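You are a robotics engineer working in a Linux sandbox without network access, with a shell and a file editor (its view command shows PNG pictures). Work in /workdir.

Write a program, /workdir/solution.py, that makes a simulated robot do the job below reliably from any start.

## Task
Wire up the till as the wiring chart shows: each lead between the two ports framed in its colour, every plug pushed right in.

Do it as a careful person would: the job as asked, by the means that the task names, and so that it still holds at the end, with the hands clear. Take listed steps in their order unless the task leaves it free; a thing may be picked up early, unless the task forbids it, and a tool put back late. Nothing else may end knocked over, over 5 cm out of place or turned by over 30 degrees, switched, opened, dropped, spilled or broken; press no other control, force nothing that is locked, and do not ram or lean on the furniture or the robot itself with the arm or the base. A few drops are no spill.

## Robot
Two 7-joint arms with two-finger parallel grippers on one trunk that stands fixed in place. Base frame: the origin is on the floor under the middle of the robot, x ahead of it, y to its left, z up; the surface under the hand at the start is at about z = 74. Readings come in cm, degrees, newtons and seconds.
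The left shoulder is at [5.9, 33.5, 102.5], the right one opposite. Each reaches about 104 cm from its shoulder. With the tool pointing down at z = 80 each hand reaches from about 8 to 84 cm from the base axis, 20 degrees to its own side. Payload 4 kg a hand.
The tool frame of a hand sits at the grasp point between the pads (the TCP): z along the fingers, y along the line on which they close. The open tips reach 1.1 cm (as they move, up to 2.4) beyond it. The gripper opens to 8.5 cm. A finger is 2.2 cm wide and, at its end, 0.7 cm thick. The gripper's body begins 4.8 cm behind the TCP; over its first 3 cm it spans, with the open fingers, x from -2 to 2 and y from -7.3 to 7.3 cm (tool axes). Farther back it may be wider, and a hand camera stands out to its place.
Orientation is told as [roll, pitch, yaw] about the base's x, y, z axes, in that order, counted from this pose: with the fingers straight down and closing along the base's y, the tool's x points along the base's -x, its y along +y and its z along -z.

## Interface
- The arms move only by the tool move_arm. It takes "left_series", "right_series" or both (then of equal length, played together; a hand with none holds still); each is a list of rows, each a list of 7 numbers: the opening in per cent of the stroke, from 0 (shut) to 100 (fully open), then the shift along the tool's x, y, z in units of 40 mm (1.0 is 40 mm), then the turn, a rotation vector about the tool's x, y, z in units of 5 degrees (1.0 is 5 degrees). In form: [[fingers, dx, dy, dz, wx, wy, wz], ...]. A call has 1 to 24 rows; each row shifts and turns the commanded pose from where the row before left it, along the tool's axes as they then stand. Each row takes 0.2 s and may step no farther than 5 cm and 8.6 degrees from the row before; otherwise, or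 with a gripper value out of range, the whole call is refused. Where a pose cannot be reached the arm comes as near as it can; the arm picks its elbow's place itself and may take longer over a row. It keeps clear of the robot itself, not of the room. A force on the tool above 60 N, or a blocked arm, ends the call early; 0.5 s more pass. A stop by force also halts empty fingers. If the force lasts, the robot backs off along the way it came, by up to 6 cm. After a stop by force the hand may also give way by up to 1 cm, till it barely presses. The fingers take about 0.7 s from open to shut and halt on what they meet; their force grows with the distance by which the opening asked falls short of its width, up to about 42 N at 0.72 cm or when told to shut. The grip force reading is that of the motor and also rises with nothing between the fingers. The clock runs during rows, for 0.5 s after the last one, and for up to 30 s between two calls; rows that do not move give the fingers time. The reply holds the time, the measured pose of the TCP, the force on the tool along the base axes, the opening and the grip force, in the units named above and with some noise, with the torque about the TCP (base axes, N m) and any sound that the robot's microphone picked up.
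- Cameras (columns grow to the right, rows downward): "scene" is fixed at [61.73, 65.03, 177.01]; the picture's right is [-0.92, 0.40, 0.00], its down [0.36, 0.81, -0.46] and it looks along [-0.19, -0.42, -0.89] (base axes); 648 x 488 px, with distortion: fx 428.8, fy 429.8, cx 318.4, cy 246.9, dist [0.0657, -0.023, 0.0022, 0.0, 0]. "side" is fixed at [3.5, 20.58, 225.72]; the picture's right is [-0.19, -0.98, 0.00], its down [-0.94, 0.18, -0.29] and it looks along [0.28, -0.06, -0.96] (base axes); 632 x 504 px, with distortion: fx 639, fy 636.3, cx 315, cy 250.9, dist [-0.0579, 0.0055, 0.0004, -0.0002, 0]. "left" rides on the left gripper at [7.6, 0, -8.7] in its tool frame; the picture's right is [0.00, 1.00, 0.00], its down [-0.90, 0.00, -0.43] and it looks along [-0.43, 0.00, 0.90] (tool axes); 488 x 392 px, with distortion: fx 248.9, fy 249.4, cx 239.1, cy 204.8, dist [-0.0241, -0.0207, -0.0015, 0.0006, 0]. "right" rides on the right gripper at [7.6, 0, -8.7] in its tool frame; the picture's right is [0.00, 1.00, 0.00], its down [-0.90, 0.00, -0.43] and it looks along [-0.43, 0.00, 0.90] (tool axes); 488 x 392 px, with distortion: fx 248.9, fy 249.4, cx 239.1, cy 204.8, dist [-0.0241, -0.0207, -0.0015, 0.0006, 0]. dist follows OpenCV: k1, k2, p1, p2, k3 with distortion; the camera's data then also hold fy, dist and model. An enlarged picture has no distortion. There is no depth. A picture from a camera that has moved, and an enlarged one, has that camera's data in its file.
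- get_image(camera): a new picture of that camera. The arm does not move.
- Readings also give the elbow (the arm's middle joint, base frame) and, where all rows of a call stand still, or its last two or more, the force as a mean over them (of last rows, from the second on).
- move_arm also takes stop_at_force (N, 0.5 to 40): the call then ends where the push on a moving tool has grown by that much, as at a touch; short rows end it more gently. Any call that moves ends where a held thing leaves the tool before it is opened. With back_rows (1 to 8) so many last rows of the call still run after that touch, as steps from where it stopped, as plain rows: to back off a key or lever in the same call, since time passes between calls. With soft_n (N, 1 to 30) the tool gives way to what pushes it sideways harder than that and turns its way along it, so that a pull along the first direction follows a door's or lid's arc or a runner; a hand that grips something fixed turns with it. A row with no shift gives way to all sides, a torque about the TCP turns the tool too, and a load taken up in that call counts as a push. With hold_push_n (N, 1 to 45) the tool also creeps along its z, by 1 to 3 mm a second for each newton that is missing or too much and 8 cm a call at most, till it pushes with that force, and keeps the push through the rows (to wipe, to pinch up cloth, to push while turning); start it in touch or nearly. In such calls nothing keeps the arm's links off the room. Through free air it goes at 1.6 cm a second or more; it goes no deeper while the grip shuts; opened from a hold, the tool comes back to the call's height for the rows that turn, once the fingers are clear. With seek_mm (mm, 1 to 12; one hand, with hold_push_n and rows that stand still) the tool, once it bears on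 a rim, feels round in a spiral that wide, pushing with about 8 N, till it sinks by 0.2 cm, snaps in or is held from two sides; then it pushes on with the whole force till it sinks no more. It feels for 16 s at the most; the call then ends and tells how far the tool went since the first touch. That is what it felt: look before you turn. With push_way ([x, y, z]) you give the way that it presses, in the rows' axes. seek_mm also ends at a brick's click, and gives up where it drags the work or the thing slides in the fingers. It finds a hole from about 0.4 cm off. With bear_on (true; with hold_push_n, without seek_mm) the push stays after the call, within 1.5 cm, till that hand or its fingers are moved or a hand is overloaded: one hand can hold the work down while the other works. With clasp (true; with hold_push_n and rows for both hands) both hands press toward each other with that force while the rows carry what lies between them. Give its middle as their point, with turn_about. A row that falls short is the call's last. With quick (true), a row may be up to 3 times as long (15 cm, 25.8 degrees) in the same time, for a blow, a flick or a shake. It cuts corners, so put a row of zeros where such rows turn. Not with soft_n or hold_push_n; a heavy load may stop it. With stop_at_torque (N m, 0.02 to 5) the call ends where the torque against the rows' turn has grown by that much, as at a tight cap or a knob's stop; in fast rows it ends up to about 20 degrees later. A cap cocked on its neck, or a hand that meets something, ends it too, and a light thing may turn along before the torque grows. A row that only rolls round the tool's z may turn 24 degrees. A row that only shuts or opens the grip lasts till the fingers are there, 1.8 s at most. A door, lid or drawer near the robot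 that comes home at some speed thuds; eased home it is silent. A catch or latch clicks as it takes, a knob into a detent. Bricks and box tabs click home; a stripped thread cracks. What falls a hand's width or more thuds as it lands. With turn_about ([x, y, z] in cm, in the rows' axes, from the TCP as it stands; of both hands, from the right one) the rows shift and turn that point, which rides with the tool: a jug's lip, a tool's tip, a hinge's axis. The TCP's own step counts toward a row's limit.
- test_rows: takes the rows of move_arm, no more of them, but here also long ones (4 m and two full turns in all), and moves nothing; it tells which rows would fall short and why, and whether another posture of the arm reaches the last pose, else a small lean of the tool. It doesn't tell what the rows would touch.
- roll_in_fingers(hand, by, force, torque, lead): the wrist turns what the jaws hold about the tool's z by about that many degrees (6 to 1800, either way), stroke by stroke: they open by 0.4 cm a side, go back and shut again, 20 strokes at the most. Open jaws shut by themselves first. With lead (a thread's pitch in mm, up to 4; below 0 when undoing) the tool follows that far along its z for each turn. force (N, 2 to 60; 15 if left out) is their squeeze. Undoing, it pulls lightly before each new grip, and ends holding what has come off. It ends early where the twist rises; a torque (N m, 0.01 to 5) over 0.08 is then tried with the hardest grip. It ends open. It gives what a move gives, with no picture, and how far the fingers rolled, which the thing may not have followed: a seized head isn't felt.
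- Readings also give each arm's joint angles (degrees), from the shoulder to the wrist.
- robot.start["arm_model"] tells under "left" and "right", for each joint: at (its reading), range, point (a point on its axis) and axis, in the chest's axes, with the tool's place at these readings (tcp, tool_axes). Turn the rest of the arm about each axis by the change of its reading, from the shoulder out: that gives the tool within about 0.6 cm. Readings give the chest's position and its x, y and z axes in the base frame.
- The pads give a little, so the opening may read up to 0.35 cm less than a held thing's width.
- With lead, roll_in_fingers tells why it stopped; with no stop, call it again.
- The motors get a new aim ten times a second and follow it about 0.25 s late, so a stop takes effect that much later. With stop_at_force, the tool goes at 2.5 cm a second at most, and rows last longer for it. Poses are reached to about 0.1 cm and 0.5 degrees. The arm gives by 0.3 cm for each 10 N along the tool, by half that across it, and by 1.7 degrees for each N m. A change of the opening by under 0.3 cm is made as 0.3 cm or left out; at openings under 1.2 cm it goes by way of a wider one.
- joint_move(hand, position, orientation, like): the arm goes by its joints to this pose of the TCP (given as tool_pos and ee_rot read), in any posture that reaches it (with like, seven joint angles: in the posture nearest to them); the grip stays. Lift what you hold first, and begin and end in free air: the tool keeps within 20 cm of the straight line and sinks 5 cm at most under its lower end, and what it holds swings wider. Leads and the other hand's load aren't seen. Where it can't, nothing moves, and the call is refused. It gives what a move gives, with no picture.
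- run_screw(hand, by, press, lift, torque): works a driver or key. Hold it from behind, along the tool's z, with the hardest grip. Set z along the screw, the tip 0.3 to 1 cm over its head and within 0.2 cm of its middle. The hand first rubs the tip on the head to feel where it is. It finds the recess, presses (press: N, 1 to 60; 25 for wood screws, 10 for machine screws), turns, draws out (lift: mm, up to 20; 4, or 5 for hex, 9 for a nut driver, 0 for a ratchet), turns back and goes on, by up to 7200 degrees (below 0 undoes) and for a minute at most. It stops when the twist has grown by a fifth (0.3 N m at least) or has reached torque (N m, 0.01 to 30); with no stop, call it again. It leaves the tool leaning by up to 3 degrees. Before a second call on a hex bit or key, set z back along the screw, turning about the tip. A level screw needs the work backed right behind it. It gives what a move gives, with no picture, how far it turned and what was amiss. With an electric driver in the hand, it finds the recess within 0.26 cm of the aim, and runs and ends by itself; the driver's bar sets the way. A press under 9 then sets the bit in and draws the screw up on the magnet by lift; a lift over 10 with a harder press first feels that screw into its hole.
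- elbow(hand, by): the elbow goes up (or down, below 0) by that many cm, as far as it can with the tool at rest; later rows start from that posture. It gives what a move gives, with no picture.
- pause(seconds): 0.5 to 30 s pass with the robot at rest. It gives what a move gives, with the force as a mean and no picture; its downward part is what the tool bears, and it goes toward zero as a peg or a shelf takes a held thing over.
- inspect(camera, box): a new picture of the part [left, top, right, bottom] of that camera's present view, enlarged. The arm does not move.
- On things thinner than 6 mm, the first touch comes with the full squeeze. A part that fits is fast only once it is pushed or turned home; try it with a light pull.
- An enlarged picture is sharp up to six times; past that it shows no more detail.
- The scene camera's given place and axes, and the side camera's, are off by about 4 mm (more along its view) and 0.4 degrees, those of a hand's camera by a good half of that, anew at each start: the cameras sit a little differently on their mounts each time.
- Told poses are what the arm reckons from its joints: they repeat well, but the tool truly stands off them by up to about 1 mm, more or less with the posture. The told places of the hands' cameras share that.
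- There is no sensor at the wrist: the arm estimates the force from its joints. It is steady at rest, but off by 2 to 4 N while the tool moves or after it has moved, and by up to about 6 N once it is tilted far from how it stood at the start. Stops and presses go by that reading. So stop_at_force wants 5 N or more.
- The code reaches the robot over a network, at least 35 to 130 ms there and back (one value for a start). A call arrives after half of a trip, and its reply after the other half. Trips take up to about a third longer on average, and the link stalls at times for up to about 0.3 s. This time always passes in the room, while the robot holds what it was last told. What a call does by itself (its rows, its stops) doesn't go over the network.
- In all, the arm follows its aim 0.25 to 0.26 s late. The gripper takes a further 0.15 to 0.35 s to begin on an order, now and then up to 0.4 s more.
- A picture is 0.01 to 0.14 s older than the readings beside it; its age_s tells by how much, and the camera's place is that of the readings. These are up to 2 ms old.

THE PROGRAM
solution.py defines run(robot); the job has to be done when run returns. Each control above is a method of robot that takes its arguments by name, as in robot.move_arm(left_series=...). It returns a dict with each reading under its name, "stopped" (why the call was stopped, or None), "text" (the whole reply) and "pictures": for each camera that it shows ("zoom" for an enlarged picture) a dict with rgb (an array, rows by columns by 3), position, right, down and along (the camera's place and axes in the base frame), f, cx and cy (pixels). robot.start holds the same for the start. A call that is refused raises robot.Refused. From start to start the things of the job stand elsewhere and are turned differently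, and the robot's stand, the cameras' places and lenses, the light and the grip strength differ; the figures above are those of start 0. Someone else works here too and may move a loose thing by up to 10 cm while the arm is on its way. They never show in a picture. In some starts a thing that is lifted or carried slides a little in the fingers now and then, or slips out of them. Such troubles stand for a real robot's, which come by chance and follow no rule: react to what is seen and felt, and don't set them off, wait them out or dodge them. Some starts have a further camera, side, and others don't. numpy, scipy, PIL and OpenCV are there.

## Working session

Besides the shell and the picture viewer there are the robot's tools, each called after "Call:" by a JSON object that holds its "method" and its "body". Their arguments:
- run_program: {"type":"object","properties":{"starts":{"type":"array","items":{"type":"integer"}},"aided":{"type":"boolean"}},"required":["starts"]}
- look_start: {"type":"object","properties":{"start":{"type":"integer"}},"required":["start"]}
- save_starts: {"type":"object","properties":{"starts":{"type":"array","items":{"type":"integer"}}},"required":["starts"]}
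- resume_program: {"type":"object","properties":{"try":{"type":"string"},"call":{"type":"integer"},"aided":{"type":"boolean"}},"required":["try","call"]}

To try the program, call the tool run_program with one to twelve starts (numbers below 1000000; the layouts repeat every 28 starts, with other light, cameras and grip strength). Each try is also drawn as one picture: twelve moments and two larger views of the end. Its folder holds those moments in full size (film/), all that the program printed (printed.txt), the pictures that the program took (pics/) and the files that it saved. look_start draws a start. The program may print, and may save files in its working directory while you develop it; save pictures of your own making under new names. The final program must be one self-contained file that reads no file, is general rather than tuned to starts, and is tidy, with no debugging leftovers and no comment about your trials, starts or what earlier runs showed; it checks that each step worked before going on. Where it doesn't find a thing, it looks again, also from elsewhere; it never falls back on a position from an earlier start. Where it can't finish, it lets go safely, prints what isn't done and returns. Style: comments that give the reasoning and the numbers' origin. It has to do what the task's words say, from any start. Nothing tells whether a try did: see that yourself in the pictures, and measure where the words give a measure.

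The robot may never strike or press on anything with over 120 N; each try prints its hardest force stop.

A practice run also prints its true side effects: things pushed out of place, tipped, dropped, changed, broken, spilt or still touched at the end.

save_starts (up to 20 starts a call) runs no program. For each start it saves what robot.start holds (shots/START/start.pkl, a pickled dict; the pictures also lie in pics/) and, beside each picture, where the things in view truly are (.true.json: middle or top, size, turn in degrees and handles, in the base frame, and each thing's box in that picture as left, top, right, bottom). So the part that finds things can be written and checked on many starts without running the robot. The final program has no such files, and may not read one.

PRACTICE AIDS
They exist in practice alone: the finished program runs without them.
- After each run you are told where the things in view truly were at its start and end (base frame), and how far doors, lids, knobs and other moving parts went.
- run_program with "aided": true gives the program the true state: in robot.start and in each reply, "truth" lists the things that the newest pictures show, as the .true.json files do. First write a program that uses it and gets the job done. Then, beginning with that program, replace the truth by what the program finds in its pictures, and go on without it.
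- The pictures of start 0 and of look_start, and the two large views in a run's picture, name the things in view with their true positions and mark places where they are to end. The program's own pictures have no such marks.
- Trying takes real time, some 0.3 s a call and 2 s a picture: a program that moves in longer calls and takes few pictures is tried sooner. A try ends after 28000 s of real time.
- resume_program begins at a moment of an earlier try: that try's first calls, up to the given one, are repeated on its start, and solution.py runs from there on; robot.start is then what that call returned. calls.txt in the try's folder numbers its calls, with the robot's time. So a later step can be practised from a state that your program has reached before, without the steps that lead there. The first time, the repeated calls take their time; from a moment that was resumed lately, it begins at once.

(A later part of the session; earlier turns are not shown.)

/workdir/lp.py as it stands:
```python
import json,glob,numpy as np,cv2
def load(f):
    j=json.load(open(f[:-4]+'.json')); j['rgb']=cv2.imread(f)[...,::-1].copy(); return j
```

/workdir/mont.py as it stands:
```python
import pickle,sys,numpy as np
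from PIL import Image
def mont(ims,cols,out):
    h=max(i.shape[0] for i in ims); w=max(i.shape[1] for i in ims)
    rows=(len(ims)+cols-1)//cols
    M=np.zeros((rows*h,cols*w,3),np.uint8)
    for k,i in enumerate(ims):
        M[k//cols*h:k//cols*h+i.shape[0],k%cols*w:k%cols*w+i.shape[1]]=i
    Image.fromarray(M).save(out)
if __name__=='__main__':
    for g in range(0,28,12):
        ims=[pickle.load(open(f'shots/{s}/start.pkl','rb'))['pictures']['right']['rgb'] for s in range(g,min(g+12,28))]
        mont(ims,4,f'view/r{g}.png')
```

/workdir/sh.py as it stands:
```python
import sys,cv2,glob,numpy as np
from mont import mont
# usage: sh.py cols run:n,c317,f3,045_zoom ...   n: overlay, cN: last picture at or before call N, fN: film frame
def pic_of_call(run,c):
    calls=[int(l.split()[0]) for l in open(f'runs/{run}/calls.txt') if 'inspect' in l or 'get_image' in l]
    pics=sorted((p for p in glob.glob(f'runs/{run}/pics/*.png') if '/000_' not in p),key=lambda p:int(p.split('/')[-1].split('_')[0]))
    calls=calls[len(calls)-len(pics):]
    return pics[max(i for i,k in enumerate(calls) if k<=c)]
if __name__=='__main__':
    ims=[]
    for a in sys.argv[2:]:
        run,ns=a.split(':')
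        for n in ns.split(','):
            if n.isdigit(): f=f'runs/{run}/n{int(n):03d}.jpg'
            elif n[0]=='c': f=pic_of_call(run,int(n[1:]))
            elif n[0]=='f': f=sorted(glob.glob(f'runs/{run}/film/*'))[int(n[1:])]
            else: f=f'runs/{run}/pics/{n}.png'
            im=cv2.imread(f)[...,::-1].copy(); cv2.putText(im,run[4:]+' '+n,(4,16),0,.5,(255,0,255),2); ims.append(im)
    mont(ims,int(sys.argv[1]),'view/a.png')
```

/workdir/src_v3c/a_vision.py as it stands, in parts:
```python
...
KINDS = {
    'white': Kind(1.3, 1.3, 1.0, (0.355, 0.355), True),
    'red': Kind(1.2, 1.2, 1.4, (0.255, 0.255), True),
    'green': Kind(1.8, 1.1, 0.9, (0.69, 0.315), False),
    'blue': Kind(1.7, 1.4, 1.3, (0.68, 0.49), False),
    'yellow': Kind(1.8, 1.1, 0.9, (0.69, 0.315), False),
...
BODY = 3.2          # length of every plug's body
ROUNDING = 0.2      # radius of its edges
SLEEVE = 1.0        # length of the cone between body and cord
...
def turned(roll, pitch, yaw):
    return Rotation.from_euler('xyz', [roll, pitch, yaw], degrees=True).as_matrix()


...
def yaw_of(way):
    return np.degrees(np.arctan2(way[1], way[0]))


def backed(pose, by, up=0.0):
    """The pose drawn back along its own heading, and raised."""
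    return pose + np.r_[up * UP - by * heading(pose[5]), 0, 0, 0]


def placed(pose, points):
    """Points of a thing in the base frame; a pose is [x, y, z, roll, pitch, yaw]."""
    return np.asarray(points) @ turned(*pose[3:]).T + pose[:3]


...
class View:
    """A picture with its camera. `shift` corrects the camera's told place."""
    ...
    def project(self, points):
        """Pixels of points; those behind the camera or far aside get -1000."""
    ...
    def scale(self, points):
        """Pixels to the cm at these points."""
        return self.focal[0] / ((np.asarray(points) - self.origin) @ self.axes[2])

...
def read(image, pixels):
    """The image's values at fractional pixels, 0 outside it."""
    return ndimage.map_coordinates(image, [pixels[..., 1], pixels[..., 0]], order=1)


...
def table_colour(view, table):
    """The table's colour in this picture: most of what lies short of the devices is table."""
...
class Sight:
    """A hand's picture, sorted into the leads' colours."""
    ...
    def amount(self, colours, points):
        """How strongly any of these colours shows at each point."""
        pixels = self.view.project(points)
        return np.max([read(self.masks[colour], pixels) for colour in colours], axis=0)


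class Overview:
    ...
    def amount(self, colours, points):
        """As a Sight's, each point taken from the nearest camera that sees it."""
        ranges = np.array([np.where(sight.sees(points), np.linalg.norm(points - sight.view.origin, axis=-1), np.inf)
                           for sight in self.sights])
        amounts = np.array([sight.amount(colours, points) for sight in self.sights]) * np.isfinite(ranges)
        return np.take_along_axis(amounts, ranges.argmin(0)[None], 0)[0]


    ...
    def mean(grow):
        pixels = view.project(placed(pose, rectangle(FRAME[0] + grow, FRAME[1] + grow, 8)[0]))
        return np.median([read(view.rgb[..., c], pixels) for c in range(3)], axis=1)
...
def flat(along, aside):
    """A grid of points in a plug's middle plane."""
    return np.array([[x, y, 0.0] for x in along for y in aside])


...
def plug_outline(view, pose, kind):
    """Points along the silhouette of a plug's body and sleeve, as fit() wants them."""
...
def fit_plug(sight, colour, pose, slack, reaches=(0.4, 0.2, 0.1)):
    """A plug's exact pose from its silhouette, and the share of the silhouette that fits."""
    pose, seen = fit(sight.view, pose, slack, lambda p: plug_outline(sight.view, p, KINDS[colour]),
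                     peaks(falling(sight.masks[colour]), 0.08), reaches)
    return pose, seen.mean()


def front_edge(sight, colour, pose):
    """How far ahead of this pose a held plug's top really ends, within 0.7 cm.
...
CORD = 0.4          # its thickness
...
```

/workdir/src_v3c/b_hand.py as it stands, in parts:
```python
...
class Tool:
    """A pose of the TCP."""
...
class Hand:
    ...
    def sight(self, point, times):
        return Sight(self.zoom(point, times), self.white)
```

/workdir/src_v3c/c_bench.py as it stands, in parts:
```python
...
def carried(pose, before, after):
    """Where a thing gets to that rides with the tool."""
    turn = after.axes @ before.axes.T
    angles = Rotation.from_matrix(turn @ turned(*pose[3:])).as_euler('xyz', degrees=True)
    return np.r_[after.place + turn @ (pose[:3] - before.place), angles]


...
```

View /workdir/view/a.png

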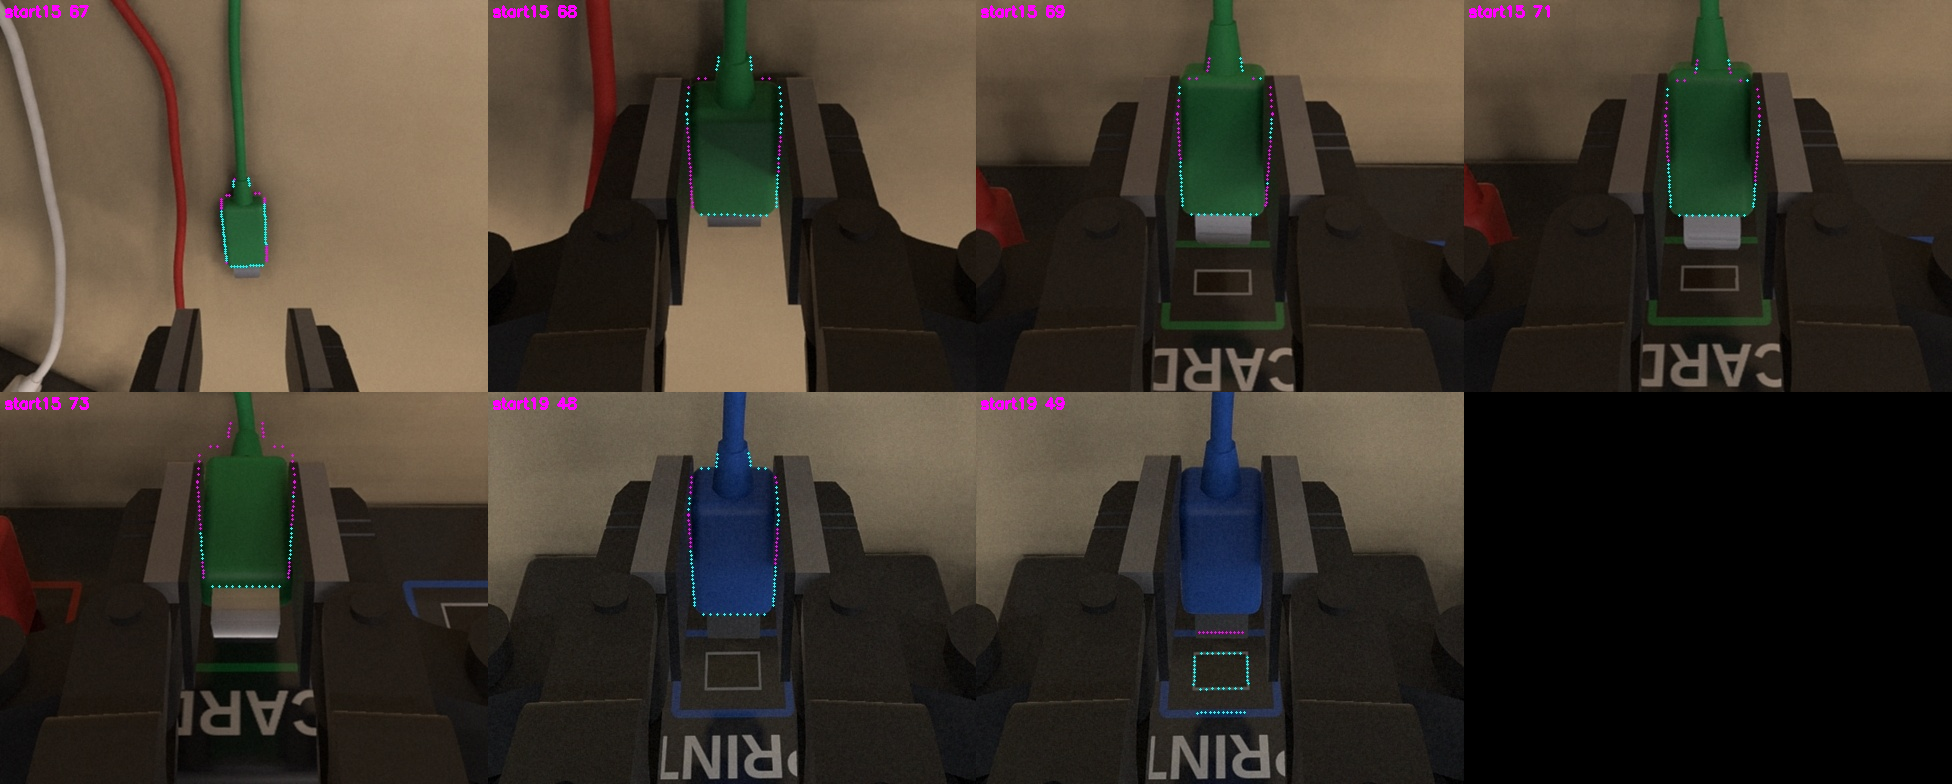

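```bash
cd /workdir; cat t6.py; cat lib0.py | head -40; cat runs/022_start15/pics/$(ls runs/022_start15/pics | grep zoom.json | head -1)
```

```text
import sys,re,glob,numpy as np,cv2
for f in 'a_vision b_hand c_bench d_job'.split(): exec(open(f'src/{f}.py').read())
from lp import load
from sh import pic_of_call
np.set_printoptions(precision=2,suppress=True,linewidth=200)
out={}; st=[]
for d in sorted(glob.glob('runs/020_*')):
    r=d[5:]; log=open(d+'/log.txt').read()
    white=table_colour(View(load(d+'/pics/000_right.png')),74) if glob.glob(d+'/pics/000_right.png') else None
    last=None
    for l in log.splitlines():
        m=re.match(r'\[(\d+)\] close (\w+) \[([^\]]*)\]',l)
        if m: last=np.array(m[3].split(),float)
        m=re.match(r'\[(\d+)\] grasp (\w+) .*dz \S+ \[([^\]]*)\]',l)
        if m and last is not None:
            v=View(load(pic_of_call(r,int(m[1]))))
            if white is None: print('no white'); break
            S=Sight(v,white); out.setdefault(m[2],[]).append((front_edge(S,m[2],last),float(m[3].split()[0]))); last=None
for c,v in out.items():
    v=np.array(v); print(c,len(v),np.sort(v[:,0]))
import numpy as np, pickle, cv2
from scipy.spatial.transform import Rotation as Rot
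R0=np.diag([-1.,1,-1])
def rpy(r,p,y): return Rot.from_euler('xyz',[r,p,y],degrees=True).as_matrix()@R0
class Bot:
    def __init__(s,robot):
        s.r=robot; s.last=robot.start; s.grip={'left':100,'right':100}; s.n=0
    def pose(s,h): return np.array(s.last[h+'_tool_pos']),rpy(*s.last[h+'_ee_rot'])
    def rows(s,h,p,R,grip,step=4.5,turn=8):
        p0,Ra=s.pose(h); w=Rot.from_matrix(Ra.T@R).as_rotvec()
        n=max(1,int(np.ceil(max(np.linalg.norm(p-p0)/step,np.degrees(np.linalg.norm(w))/turn))))
        out=[]
        for i in range(n):
            Ri=Ra@Rot.from_rotvec(w*i/n).as_matrix()
            out.append([grip,*(Ri.T@(p-p0)/n/4),*(np.degrees(w)/n/5)])
        return [[float(v) for v in r] for r in out]
    def go(s,h,p,R,grip=None,step=4.5,turn=8,**kw):
        if grip is not None: s.grip[h]=grip
        rows=s.rows(h,np.array(p,float),R,s.grip[h],step,turn)
        for i in range(0,len(rows),24):
            s.last=s.r.move_arm(**{h+'_series':rows[i:i+24]},**kw)
            if s.last['stopped']: break
        s.say(h,'go')
        return s.last
    def say(s,h,tag):
        L=s.last
        print(tag,h,'t',L['time'],L[h+'_tool_pos'],L[h+'_ee_rot'],'F',L[h+'_force'],'T',L[h+'_wrist_torque'],'gap',L[h+'_finger_gap'],L[h+'_grasp_force'],'stop',L['stopped'])
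    def pic(s,h,name,box=None):
        r=s.r.get_image(camera=h) if box is None else s.r.inspect(camera=h,box=box)
        pickle.dump(r,open(name+'.pkl','wb'))
        return r
def proj(c,P):
    d=np.array(P)-c['position']; z=d@c['along']
    return c['cx']+c['f']*(d@c['right'])/z, c['cy']+c['f']*(d@c['down'])/z
def zoom(b,h,P,name,k=6):
    p,R=b.pose(h)
    c=dict(position=p+R@[7.6,0,-8.7],right=R@[0,1,0],down=R@[-.902,0,-.431],along=R@[-.431,0,.902],f=248.9,cx=239.1,cy=204.8)
    u,v=proj(c,P); w,hh=244/k,196/k
    u=min(max(u,w),488-w); v=min(max(v,hh),392-hh)
    return b.pic(h,name,[int(u-w),int(v-hh),int(u+w),int(v+hh)])
{"position": [42.45, -21.96, 102.28], "right": [0.0008, 1.0, -0.0032], "down": [0.983, -0.0002, 0.1837], "along": [0.1837, -0.0033, -0.983], "f": 736.6, "cx": 245.8, "cy": 43.8, "age_s": 0.04}
```

```bash
cd /workdir; cat > mkheld.py <<'EOF'
import sys,re,glob,numpy as np,cv2,pickle
for f in 'a_vision b_hand c_bench d_job'.split(): exec(open(f'src/{f}.py').read())
from lp import load
def pics_of(run):
    calls=[int(l.split()[0]) for l in open(f'runs/{run}/calls.txt') if 'inspect' in l or 'get_image' in l]
    pics=sorted((p for p in glob.glob(f'runs/{run}/pics/*.png') if '/000_' not in p),key=lambda p:int(p.split('/')[-1].split('_')[0]))
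    return dict(zip(calls[len(calls)-len(pics):],pics))
out=[]
vec=lambda s:np.array(s.split(),float)
for d in sorted(glob.glob('runs/02[012]_*')):
    r=d[5:]; log=open(d+'/log.txt').read(); P=pics_of(r)
    H={}
    for n in ('right','left'):
        v=View(load(f'{d}/pics/000_{n}.png')); m=re.search(r'camera %s \[([^\]]*)\]'%n,log)
        H[n]=(table_colour(v,74),vec(m[1]) if m else np.zeros(3))
    # camera axes in the tool's frame
    last=rel=None
    for l in log.splitlines():
        m=re.match(r"\[(\d+)\] == (\w+) \('(\w+)', (\S+),",l)
        if m: hand,lean=m[3],float(m[4]); rel=None
        m=re.match(r'\[(\d+)\] close (\w+) \[([^\]]*)\]',l)
        if m: last=vec(m[3])
        def view(c):
            pic=load(P[c]); v=View(pic)
            M=np.array([[0,1,0],[-.902,0,-.431],[-.431,0,.902]])
            pic=dict(pic,position=np.array(pic['position'])+v.axes.T@M@H[hand][1]); pic['rgb']=np.array(pic['rgb'],np.uint8)
            return pic,Tool(pic['position'],Rotation.from_matrix(v.axes.T@M).as_matrix())
        m=re.match(r'\[(\d+)\] grasp (\w+) (\S+) .*dz \S+ \[([^\]]*)\].*#(\d+)',l)
        if m and last is not None:
            pic,cam=view(int(m[1])); col=m[2]; back=float(m[3])
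            pose=last.copy(); pose[5]=yaw_of(cam.axes[:,1])-90
            pose=fit_plug(Sight(View(pic),H[hand][0]),col,pose,(0.7,0.5,0,0,0,0.3),(0.25,0.1))[0]
            rel=pose,cam; last=None
            out.append(dict(run=r,n=int(m[5]),kind='grasp',pic=pic,white=H[hand][0],colour=col,pose=pose,back=back,tilt=None,lean=lean))
        m=re.match(r'\[(\d+)\] held .*?(?:truth \[([^\]]*)\] tilt (\d+) .*)?#(\d+)',l)
        if m and rel is not None:
            pic,cam=view(int(m[1]))
            out.append(dict(run=r,n=int(m[4]),kind='held',pic=pic,white=H[hand][0],colour=col,pose=carried(rel[0],rel[1],cam),back=back,tilt=m[3] and int(m[3])-90,tz=m[2] and vec(m[2])[2],lean=lean))
pickle.dump(out,open('/tmp/held.pkl','wb')); print(len(out))
EOF
python mkheld.py; nproc; free -g | head -2
```

```text
774
2
               total        used        free      shared  buff/cache   available
Mem:               3           0           2           0           0           3
```

```bash
cd /workdir; cat > t7.py <<'EOF'
import sys,pickle,numpy as np,cv2,time
for f in 'a_vision b_hand c_bench d_job'.split(): exec(open(f'src/{f}.py').read())
from mont import mont
D=pickle.load(open('/tmp/held.pkl','rb'))
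ims=[]
for c in KINDS:
    for d in [d for d in D if d['colour']==c and d['run'].startswith('020')][2:6]:
        S=Sight(View(d['pic']),d['white'])
        im=np.concatenate([d['pic']['rgb'][:280,165:325],np.repeat((S.masks[c][:280,165:325,None]*255).astype(np.uint8),3,2)],1)
        ims.append(im)
mont(ims,6,'view/a.png')
EOF
python t7.py
```

```text
(no output)
```

View /workdir/view/a.png

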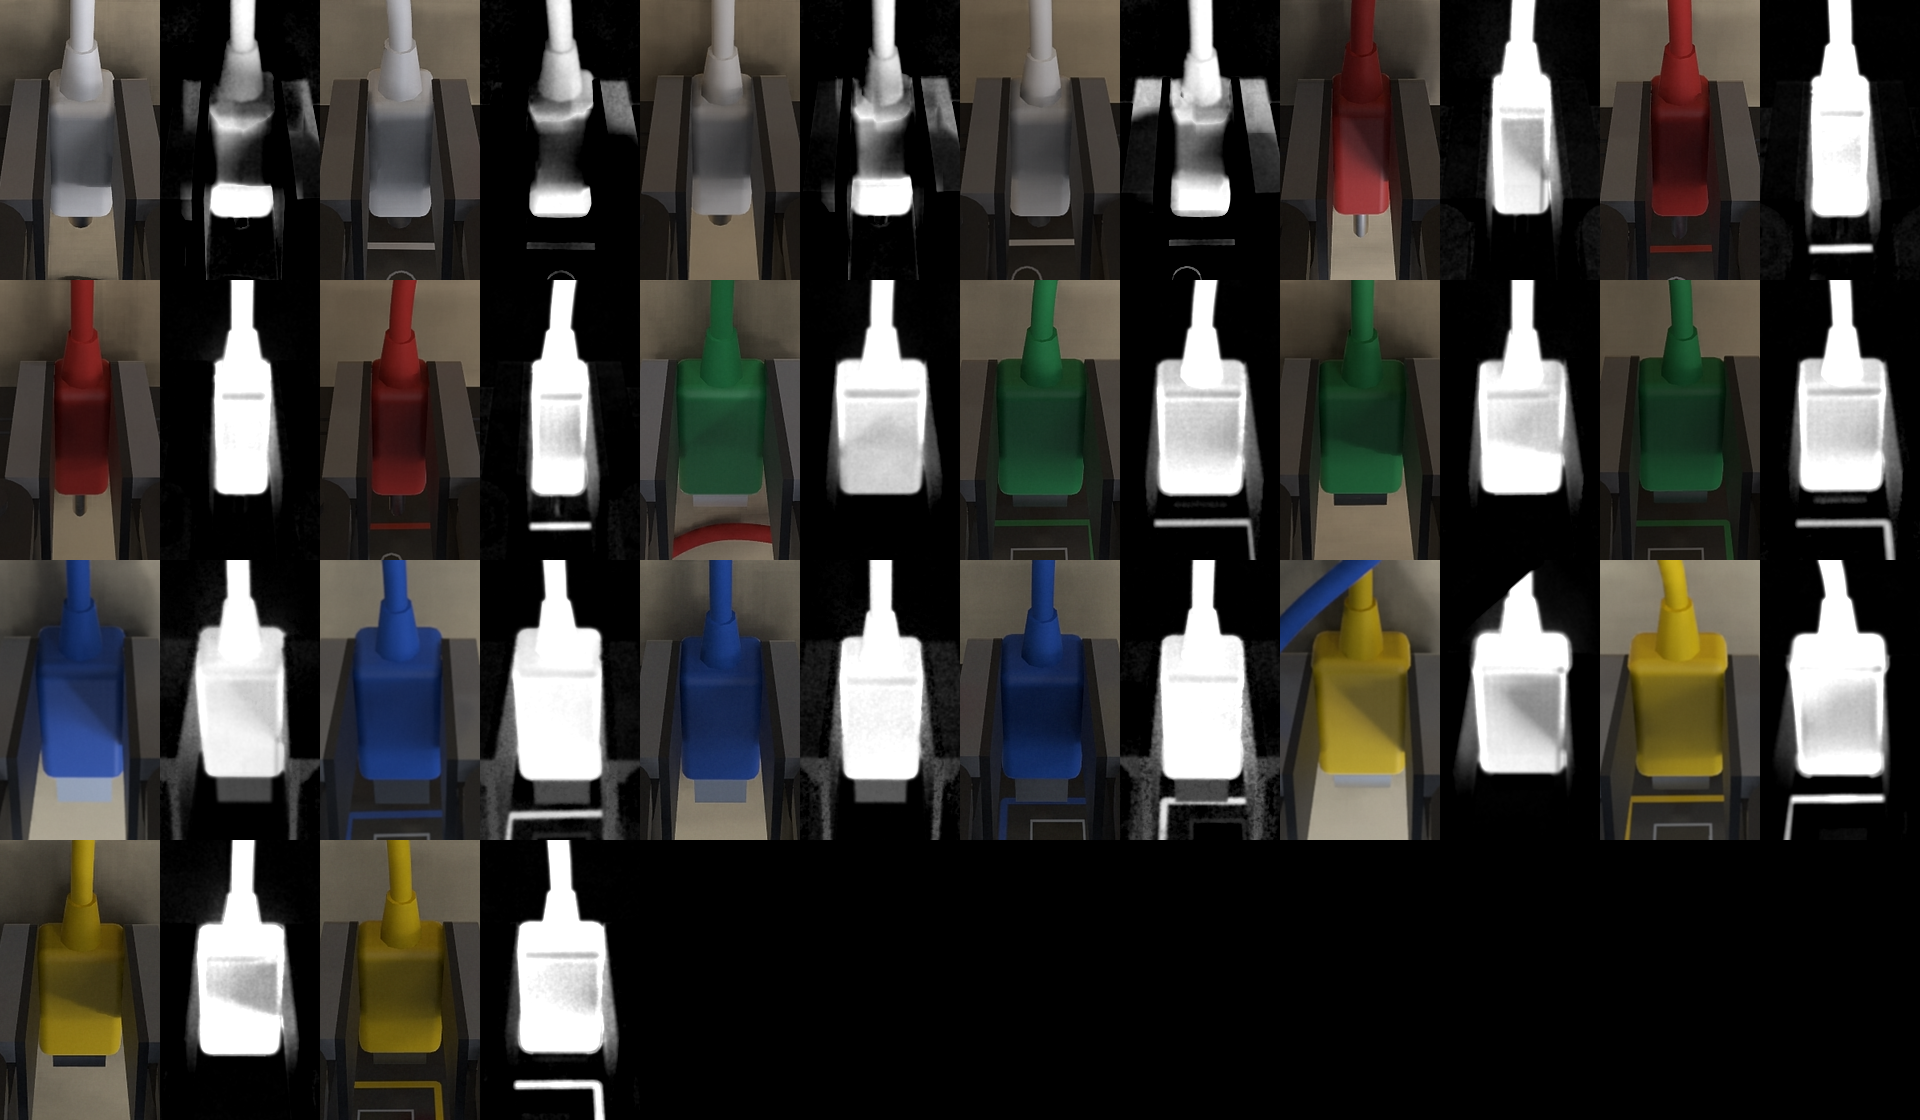

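```bash
cd /workdir; cat > t7.py <<'EOF'
import sys,pickle,numpy as np,cv2,time
for f in 'a_vision b_hand c_bench d_job'.split(): exec(open(f'src/{f}.py').read())
from mont import mont
np.set_printoptions(precision=1,suppress=True,linewidth=200)
def pitched(pose, by, back):
    pivot = placed(pose, [-back, 0, 0])
    new = pose + [0,0,0,0,by,0]
    return np.r_[pivot + turned(*new[3:]) @ [back,0,0], new[3:]]
def held_pitch(sight, colour, pose, back):
    along = np.arange(-5.4, -3.3, 0.02)
    width = 0.02 * (sight.amount([colour], placed(pose, flat(along, np.arange(-0.7, 0.71, 0.02))))).reshape(len(along), -1).sum(1)
    model = lambda s: np.where(s < 0, CORD, 0.55 + 0.25 * s)
    k = np.arange(-15, 16)
    shape = model(0.02 * k); shape -= shape.mean()
    win = np.lib.stride_tricks.sliding_window_view(width, len(k))
    win = win - win.mean(1, keepdims=True)
    err = np.sqrt(((win - shape) ** 2).mean(1))
    i = err.argmin()
    end = along[i + 15]
    row = lambda p, point: sight.view.project(placed(p, point))[1]
    edge = [-ROUNDING * 0.4, 0, KINDS[colour].height / 2 - ROUNDING * 0.4]
    ths = np.arange(-30, 16, 1.0)
    rows = []
    for th in ths:
        p = pitched(pose, th, back)
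        for _ in range(2):
            d = row(p, edge) - row(pose, edge); g = row(p, np.add(edge, [0.1, 0, 0])) - row(p, edge)
            p = np.r_[placed(p, [-0.1 * d / g, 0, 0]), p[3:]]
        rows.append(row(p, [-BODY - SLEEVE, 0, 0]))
    return np.interp(row(pose, [end, 0, 0]), rows, ths), end, err[i], rows
D=pickle.load(open('/tmp/held.pkl','rb'))
R=[]
for d in D:
    S=Sight(View(d['pic']),d['white']); c=d['colour']; pose=d['pose']
    pose=backed(pose,-front_edge(S,c,pose)); pose=fit_plug(S,c,pose,(0.7,0.5,0,0,0,0.3),(0.25,0.1))[0]
    th,end,err,rows=held_pitch(S,c,pose,d['back'])
    if not R: print(np.array(rows)[::5])
    R.append(dict(d,pic=None,th=th,end=end,err=err))
pickle.dump(R,open('/tmp/R.pkl','wb'))
for c in KINDS:
  for k in ('grasp','held'):
    v=np.array([(r['th'],r['end'],r['err']) for r in R if r['colour']==c and r['kind']==k])
    print(c,k,len(v),np.percentile(v[:,0],[2,10,25,50,75,90,98]),'end %.2f'%np.median(v[:,1]),'err',np.percentile(v[:,2]*100,[50,90,98]))
print([(r['colour'][0],r['tilt'],round(r['th'],1)) for r in R if r['tilt']])
EOF
python t7.py
```

```text
[ -4.1  -1.1   3.9  11.   20.4  32.2  46.5  63.3  82.6 104.3]
white grasp 78 [-17.5 -14.5   0.6   3.8   7.2   7.3   7.8] end -3.89 err [6.2 7.9 8.8]
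white held 76 [-0.3  0.3  1.6  6.3  7.2  7.3  7.6] end -3.67 err [4.3 5.  6.5]
red grasp 92 [-11.   -1.1  -0.4  -0.3   0.3   3.8   7.4] end -4.22 err [2.2 8.3 9.1]
red held 91 [-13.4  -2.6  -1.1  -0.8  -0.3   3.6   8. ] end -4.26 err [2.2 5.8 8.4]
green grasp 76 [-1.5 -0.8 -0.8 -0.4 -0.   0.9  5.5] end -4.23 err [2.2 2.5 8.6]
green held 73 [-8.8 -1.3 -0.8 -0.6 -0.3  0.2  3.9] end -4.24 err [2.3 2.5 2.7]
blue grasp 75 [-8.3 -1.1 -0.8 -0.6 -0.3 -0.   1. ] end -4.24 err [2.2 2.6 5.8]
blue held 73 [-3.8 -2.6 -1.4 -1.  -0.8 -0.4  1. ] end -4.26 err [2.3 2.6 2.7]
yellow grasp 70 [-1.7 -1.1 -1.1 -0.8 -0.6 -0.3  0.3] end -4.26 err [2.2 2.6 3. ]
yellow held 70 [-2.8 -1.4 -1.1 -1.  -0.8 -0.6  0.2] end -4.26 err [2.2 2.4 2.5]
[('b', 2, np.float64(-2.6)), ('g', 3, np.float64(-2.7)), ('r', -1, np.float64(-0.6)), ('r', -6, np.float64(3.8)), ('r', 1, np.float64(-1.1)), ('w', 2, np.float64(0.6)), ('r', 4, np.float64(-1.5)), ('b', 5, np.float64(-3.0)), ('y', -2, np.float64(0.5)), ('w', -10, np.float64(7.2)), ('r', -4, np.float64(2.2)), ('g', -1, np.float64(0.3)), ('b', -3, np.float64(1.1)), ('g', 3, np.float64(-2.2)), ('w', -4, np.float64(4.3)), ('r', -4, np.float64(1.7)), ('b', 1, np.float64(-1.1)), ('y', -1, np.float64(0.3)), ('w', -12, np.float64(7.0)), ('w', 4, np.float64(5.9)), ('y', 3, np.float64(-2.8)), ('b', 1, np.float64(-1.6)), ('g', -3, np.float64(0.8)), ('g', -1, np.float64(-0.3))]
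```

```bash
cd /workdir; cat > t8.py <<'EOF'
import re
s=open('t7.py').read().split("R=[]")[0]
exec(s)
d=[d for d in D if d['colour']=='green' and d['kind']=='held'][0]
S=Sight(View(d['pic']),d['white']); pose=d['pose']
print(pose, S.view.origin-pose[:3], S.view.scale(pose[:3]), S.view.focal, S.view.centre)
for th in (-10,-5,0,5,10):
    p=pitched(pose,th,2.3)
    print(th,p-pose,[S.view.project(placed(p,q))[1].round(1) for q in ([0,0,.55],[-2.3,0,0],[-4.2,0,0])])
print(np.array(held_pitch(S,'green',pose,2.3)[3])[::5])
EOF
python t8.py
```

```text
[ 53.3 -10.4  78.   -0.   -0.2   0.2] [-11.7  -0.2   9.1] 46.28054195932559 [662.7 662.7] [238.9  23.2]
-10 [ -0.   -0.    0.4   0.  -10.    0. ] [np.float64(230.1), np.float64(121.4), np.float64(35.7)]
-5 [-0.  -0.   0.2  0.  -5.   0. ] [np.float64(224.3), np.float64(121.4), np.float64(40.5)]
0 [0. 0. 0. 0. 0. 0.] [np.float64(218.0), np.float64(121.4), np.float64(46.0)]
5 [-0.  -0.  -0.2  0.   5.   0. ] [np.float64(211.1), np.float64(121.4), np.float64(52.3)]
10 [-0.  -0.  -0.4  0.  10.   0. ] [np.float64(203.8), np.float64(121.4), np.float64(59.3)]
[ -4.6  -1.6   3.4  10.6  20.   31.8  46.   62.6  81.6 102.9]
```

```bash
cd /workdir; python - <<'EOF'
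s=open('t7.py').read()
s=s.replace("""width = 0.02 * (sight.amount([colour], placed(pose, flat(along, np.arange(-0.7, 0.71, 0.02))))).reshape(len(along), -1).sum(1)""",
"""rows = sight.amount([colour], placed(pose, flat(along, np.arange(-0.6, 0.61, 0.02)))).reshape(len(along), -1)
    width = 0.02 * np.clip(rows / (0.5 * rows.max(1, keepdims=True) + 0.05) - 0.5, 0, 1).sum(1)""")
s=s.replace("k = np.arange(-15, 16)","k = np.arange(-10, 11)").replace("along[i + 15]","along[i + 10]").replace("np.arange(-5.4, -3.3, 0.02)","np.arange(-5.4, -3.2, 0.02)")
s=s.replace("model = lambda s: np.where(s < 0, CORD, 0.55 + 0.25 * s)","model = lambda s: CORD + np.clip(s / 0.1 + 0.5, 0, 1) * 0.13 + 0.25 * np.maximum(s, 0)")
s=s.replace("err = np.sqrt(((win - shape) ** 2).mean(1))","err = np.sqrt(((win - shape) ** 2).mean(1)) + 0.5 * np.maximum(np.abs(width[:len(win)] - 0.42) - 0.08, 0)")
s=s.replace("print([(r['colour'][0],r['tilt'],round(r['th'],1)) for r in R if r['tilt']])","""for a,r in zip(R,R[1:]):
    if r['kind']=='held' and (r['tilt'] or abs(r['th']+.8)>3 or abs(a['th']+.8)>3):
        med=np.median([q['tz'] for q in R if q['run']==r['run'] and q.get('tz') is not None] or [0])
        print(r['run'],r['n'],r['colour'],a['kind'],'%.1f (%.1f) -> %.1f (%.1f)'%(a['th']+.8,a['err']*100,r['th']+.8,r['err']*100),r['tilt'],r['tz'] is not None and round(r['tz']-med,2))""")
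open('t7.py','w').write(s)
EOF
python t7.py
```

```text
[ -4.1  -1.1   3.9  11.   20.4  32.2  46.5  63.3  82.6 104.3]
white grasp 78 [-5.4  0.3  1.4  2.5  5.7  8.2  9. ] end -4.01 err [3.  5.8 8.7]
white held 76 [-1.7 -0.   0.5  1.3  1.8  2.3  7.4] end -4.10 err [2.3 3.1 3.8]
red grasp 92 [-3.6 -0.8 -0.6 -0.3  0.3  8.4  9.4] end -4.22 err [0.5 6.5 8.5]
red held 91 [-15.1  -2.   -1.2  -0.9  -0.4   8.    9.4] end -4.26 err [0.5 2.3 7.2]
green grasp 76 [-8.7 -1.4 -0.9 -0.6 -0.3  0.3  7.2] end -4.24 err [0.6 0.8 7.2]
green held 73 [-9.2 -1.3 -1.  -0.8 -0.5 -0.   4.6] end -4.26 err [0.6 0.9 2. ]
blue grasp 75 [-7.7 -1.2 -0.9 -0.7 -0.5 -0.3  2.1] end -4.24 err [0.7 1.  4. ]
blue held 73 [-3.8 -2.9 -1.5 -1.1 -0.8 -0.6  0.9] end -4.28 err [0.7 1.  1.4]
yellow grasp 70 [-1.7 -1.4 -1.1 -0.9 -0.8 -0.5  0.2] end -4.26 err [0.7 0.8 1.2]
yellow held 70 [-3.1 -1.5 -1.4 -1.1 -1.1 -0.8 -0. ] end -4.28 err [0.6 0.7 0.8]
020_start1 43 blue grasp -0.0 (0.6) -> -2.1 (0.5) 2 0.02
020_start1 71 green grasp 0.5 (0.4) -> -1.9 (0.7) 3 -0.04
020_start10 25 white grasp 9.7 (2.3) -> 3.0 (1.8) 0 -0.11
020_start10 46 red grasp 0.5 (0.4) -> -0.1 (0.5) -1 -0.08
020_start10 53 red grasp 4.6 (0.4) -> 4.3 (0.3) -6 0.26
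020_start11 18 white grasp 3.2 (1.9) -> 0.8 (2.8) 0 -0.02
020_start11 25 white grasp 5.9 (5.1) -> 1.9 (2.9) 0 0.06
020_start11 62 red grasp 0.0 (0.7) -> -0.5 (0.4) 1 0.01
020_start12 20 white grasp 2.4 (1.7) -> 2.4 (3.6) 2 -0.02
020_start12 47 white grasp 4.7 (10.2) -> 2.9 (1.1) 0 -0.06
020_start12 61 red grasp 13.0 (5.1) -> -1.2 (0.5) 4 -0.06
020_start14 20 white grasp 8.0 (5.3) -> 1.1 (3.6) 0 -0.06
020_start14 51 white grasp 9.0 (3.1) -> 2.8 (2.2) 0 0.02
020_start17 18 white grasp 5.6 (5.1) -> 1.9 (2.3) 0 0.01
020_start17 25 blue grasp -11.8 (4.2) -> -21.8 (4.1) 0 0.01
020_start17 46 white grasp 3.4 (5.1) -> 1.6 (1.6) 0 0.07
020_start17 81 blue grasp 0.2 (0.3) -> -2.5 (0.6) 5 -0.22
020_start2 19 white grasp 5.5 (6.6) -> 2.1 (1.9) 0 0.02
020_start2 48 white grasp 9.5 (3.6) -> 2.4 (2.0) 0 0.05
020_start2 62 yellow grasp 1.9 (0.8) -> 1.3 (0.6) -2 0.1
020_start21 46 white grasp 1.1 (2.7) -> 3.7 (1.6) 0 0.0
020_start21 55 white grasp 9.9 (3.4) -> 9.7 (3.4) -10 0.21
020_start21 62 red grasp 3.2 (0.5) -> 2.7 (0.3) -4 0.04
020_start21 88 green grasp -6.0 (7.3) -> -0.2 (0.6) 0 0.0
020_start22 19 green grasp 1.1 (0.6) -> 0.8 (0.7) -1 0.01
020_start22 41 white grasp 5.1 (3.3) -> 3.2 (3.9) 0 -0.0
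020_start22 68 blue grasp 1.6 (0.6) -> 1.9 (1.4) -3 0.05
020_start25 18 green grasp 0.3 (0.8) -> -1.7 (0.7) 3 -0.09
020_start25 25 white grasp 0.8 (2.6) -> 3.4 (1.0) 0 0.0
020_start25 42 white grasp 8.4 (3.6) -> 2.4 (1.7) 0 -0.01
020_start25 49 white grasp 5.6 (3.3) -> 7.2 (2.0) -4 0.1
020_start25 66 red grasp 2.8 (0.6) -> 2.3 (0.4) -4 0.02
020_start25 80 blue grasp -0.0 (0.8) -> -0.3 (1.0) 1 -0.17
020_start25 96 yellow grasp 1.1 (0.4) -> 0.8 (0.6) -1 0.0
020_start25 106 white grasp 3.5 (3.4) -> 2.3 (2.3) 0 0.0
020_start25 122 white grasp 9.7 (6.6) -> 9.2 (2.9) -12 0.3
020_start3 41 white grasp 0.5 (4.1) -> -1.1 (2.0) 4 -0.04
020_start3 95 yellow grasp 0.2 (0.6) -> -2.3 (0.5) 3 -0.02
020_start5 51 blue grasp 0.5 (1.0) -> -1.1 (1.0) 1 0.0
020_start5 72 green grasp 4.9 (0.4) -> 1.6 (0.4) -3 0.03
020_start5 79 white grasp 9.5 (2.9) -> 1.9 (3.1) 0 -0.14
020_start5 101 green grasp -19.4 (7.1) -> 0.1 (0.5) -1 0.03
021_start12 22 white grasp 3.2 (0.9) -> 2.9 (2.3) None False
021_start12 29 white grasp 3.4 (5.5) -> 2.2 (1.9) None False
021_start12 36 green grasp -0.3 (0.6) -> -3.1 (0.9) None False
021_start12 57 red grasp 8.5 (9.0) -> -0.3 (0.6) None False
021_start13 94 red grasp 4.2 (0.7) -> 3.9 (0.3) None False
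021_start13 96 red held 3.9 (0.3) -> 3.9 (0.3) None False
021_start14 22 white grasp 10.2 (6.1) -> 1.7 (3.2) None False
021_start14 50 white grasp 9.0 (3.1) -> 1.1 (1.9) None False
021_start16 48 white grasp 3.7 (1.9) -> 1.6 (2.6) None False
021_start16 85 blue grasp 4.1 (3.8) -> 0.1 (0.5) None False
021_start18 95 white grasp 3.6 (3.0) -> 0.8 (2.4) None False
021_start21 81 red grasp 10.2 (7.2) -> -14.6 (7.2) None False
021_start21 94 red grasp 10.2 (4.1) -> 10.2 (2.4) None False
021_start21 107 red grasp 10.0 (7.0) -> 10.0 (6.4) None False
021_start21 120 red grasp 10.0 (7.0) -> -15.4 (7.2) None False
021_start21 133 red grasp 10.0 (6.5) -> -8.7 (7.2) None False
021_start21 146 red grasp 9.9 (6.4) -> 9.8 (6.4) None False
021_start21 159 red grasp 9.3 (7.1) -> 9.8 (6.8) None False
021_start21 172 red grasp 10.0 (6.5) -> 9.9 (5.9) None False
021_start22 26 white grasp 8.9 (2.4) -> 2.2 (2.4) None False
021_start22 33 white grasp 3.2 (2.6) -> 1.6 (2.4) None False
021_start25 59 red grasp -3.8 (0.5) -> -6.9 (0.5) None False
021_start25 61 red held -6.9 (0.5) -> -1.8 (0.7) None False
021_start25 63 red held -1.8 (0.7) -> -14.2 (8.5) None False
021_start25 74 red grasp -2.6 (0.7) -> -3.5 (0.6) None False
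021_start3 41 white grasp 8.1 (3.1) -> 2.6 (1.7) None False
021_start7 46 white grasp 8.9 (2.8) -> 1.4 (2.6) None False
021_start8 83 blue grasp -0.1 (0.5) -> 5.3 (0.8) None False
021_start8 95 green grasp 3.7 (0.4) -> 3.5 (0.5) None False
022_start0 26 white grasp 8.4 (2.5) -> 2.6 (3.0) None False
022_start15 27 white grasp 8.9 (1.5) -> 0.5 (2.5) None False
022_start15 34 white grasp 9.0 (2.2) -> 1.4 (2.4) None False
022_start15 69 green grasp 0.2 (0.8) -> -12.7 (1.9) None False
022_start15 71 green held -12.7 (1.9) -> -16.0 (2.1) None False
022_start15 73 green held -16.0 (2.1) -> 9.1 (3.5) None False
022_start15 100 blue grasp -2.7 (0.8) -> -3.3 (0.7) None False
022_start19 27 white grasp 5.4 (6.0) -> 2.3 (2.8) None False
022_start19 41 blue grasp -10.7 (7.3) -> -0.7 (0.7) None False
022_start19 125 red grasp 10.4 (0.7) -> 10.2 (0.7) None False
022_start19 127 red held 10.2 (0.7) -> 10.2 (0.8) None False
022_start19 129 red held 10.2 (0.8) -> 10.0 (0.7) None False
022_start19 131 red held 10.0 (0.7) -> 10.0 (0.7) None False
022_start20 18 white grasp 5.6 (5.7) -> 1.1 (2.4) None False
022_start20 39 white grasp 4.1 (5.2) -> -2.9 (2.4) None False
022_start20 53 red grasp 4.3 (3.4) -> -0.5 (0.4) None False
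022_start23 18 white grasp 8.0 (6.3) -> 2.1 (2.8) None False
022_start23 25 white grasp 3.1 (3.2) -> 1.6 (2.8) None False
022_start23 59 green grasp 7.1 (0.5) -> 6.9 (0.5) None False
022_start24 39 white grasp 4.7 (4.0) -> 2.4 (1.9) None False
022_start26 18 white grasp 4.9 (2.5) -> 2.4 (3.6) None False
022_start26 46 white grasp -14.2 (7.4) -> 2.2 (2.1) None False
022_start26 85 red grasp 0.2 (3.0) -> 8.5 (2.3) None False
022_start27 18 white grasp 6.7 (2.5) -> 1.3 (2.4) None False
022_start27 53 red grasp 6.3 (0.7) -> 5.9 (0.4) None False
022_start27 55 red held 5.9 (0.4) -> 5.9 (0.5) None False
022_start4 39 white grasp 5.6 (1.6) -> 3.7 (2.5) None False
022_start4 70 red grasp 0.5 (2.3) -> 8.8 (1.9) None False
022_start6 32 white grasp 8.2 (3.0) -> 2.6 (2.0) None False
022_start6 95 white grasp 4.4 (12.5) -> 2.5 (1.5) None False
022_start9 32 white grasp 3.4 (1.8) -> 4.3 (2.7) None False
022_start9 39 white grasp 6.9 (3.1) -> 1.1 (4.0) None False
022_start9 53 red grasp -0.1 (1.0) -> 3.6 (0.9) None False
022_start9 55 red held 3.6 (0.9) -> 4.8 (1.2) None False
```

```bash
cd /workdir; cat > t8.py <<'EOF'
s=open('t7.py').read().split("R=[]")[0]
exec(s)
ims=[]
for run,n,ths in (('020_start10',53,(0,4.3,6)),('020_start10',46,(0,)),('020_start17',81,(0,-5)),('020_start25',122,(9,12)),('022_start19',125,(10,15)),('022_start15',69,(-13,-20))):
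  d=[d for d in D if d['run']==run and d['n']==n][0]
  S=Sight(View(d['pic']),d['white']); c=d['colour']; pose=d['pose']; k=KINDS[c]
  pose=backed(pose,-front_edge(S,c,pose)); pose=fit_plug(S,c,pose,(0.7,0.5,0,0,0,0.3),(0.25,0.1))[0]
  for th in ths:
    p=pose+[0,0,0,0,th,0]
    if th>0: p[2]+=0
    row=lambda p,q:S.view.project(placed(p,q))[1]
    e=[-.08,0,k.height/2-.08]
    for _ in range(3): p=backed(p,0.1*(row(p,e)-row(pose,e))/(row(backed(p,-.1),e)-row(p,e)))
    im=cv2.resize(d['pic']['rgb'][:280,165:325],None,fx=2,fy=2,interpolation=cv2.INTER_CUBIC); im=(255*(im/255.)**.6).astype(np.uint8)
    a=np.linspace(0,6.28,24)
    pts=list(plug_outline(S.view,p,k)[0][:-8]*0+0)[:0]
    pts+= [[-4.2,.275*np.cos(t),.275*np.sin(t)] for t in a]+[[-3.2,.4*np.cos(t),.4*np.sin(t)] for t in a]
    pts+= [[x,y,z] for y in np.linspace(-.4,.4,6) for x,z in ((-.08,k.height/2-.08),(-3.12,k.height/2-.08),(-3.12,.08-k.height/2),(k.tip,.15))]
    for q in S.view.project(placed(p,pts)): cv2.circle(im,(int(round((q[0]-165)*2+.5)),int(round(q[1]*2+.5))),1,(0,255,255),-1)
    cv2.putText(im,f'{run[4:]} {th}',(4,550),0,.5,(255,0,255),2)
    ims.append(im)
mont(ims,6,'view/a.png')
EOF
python t8.py
```

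```text
(no output)
```

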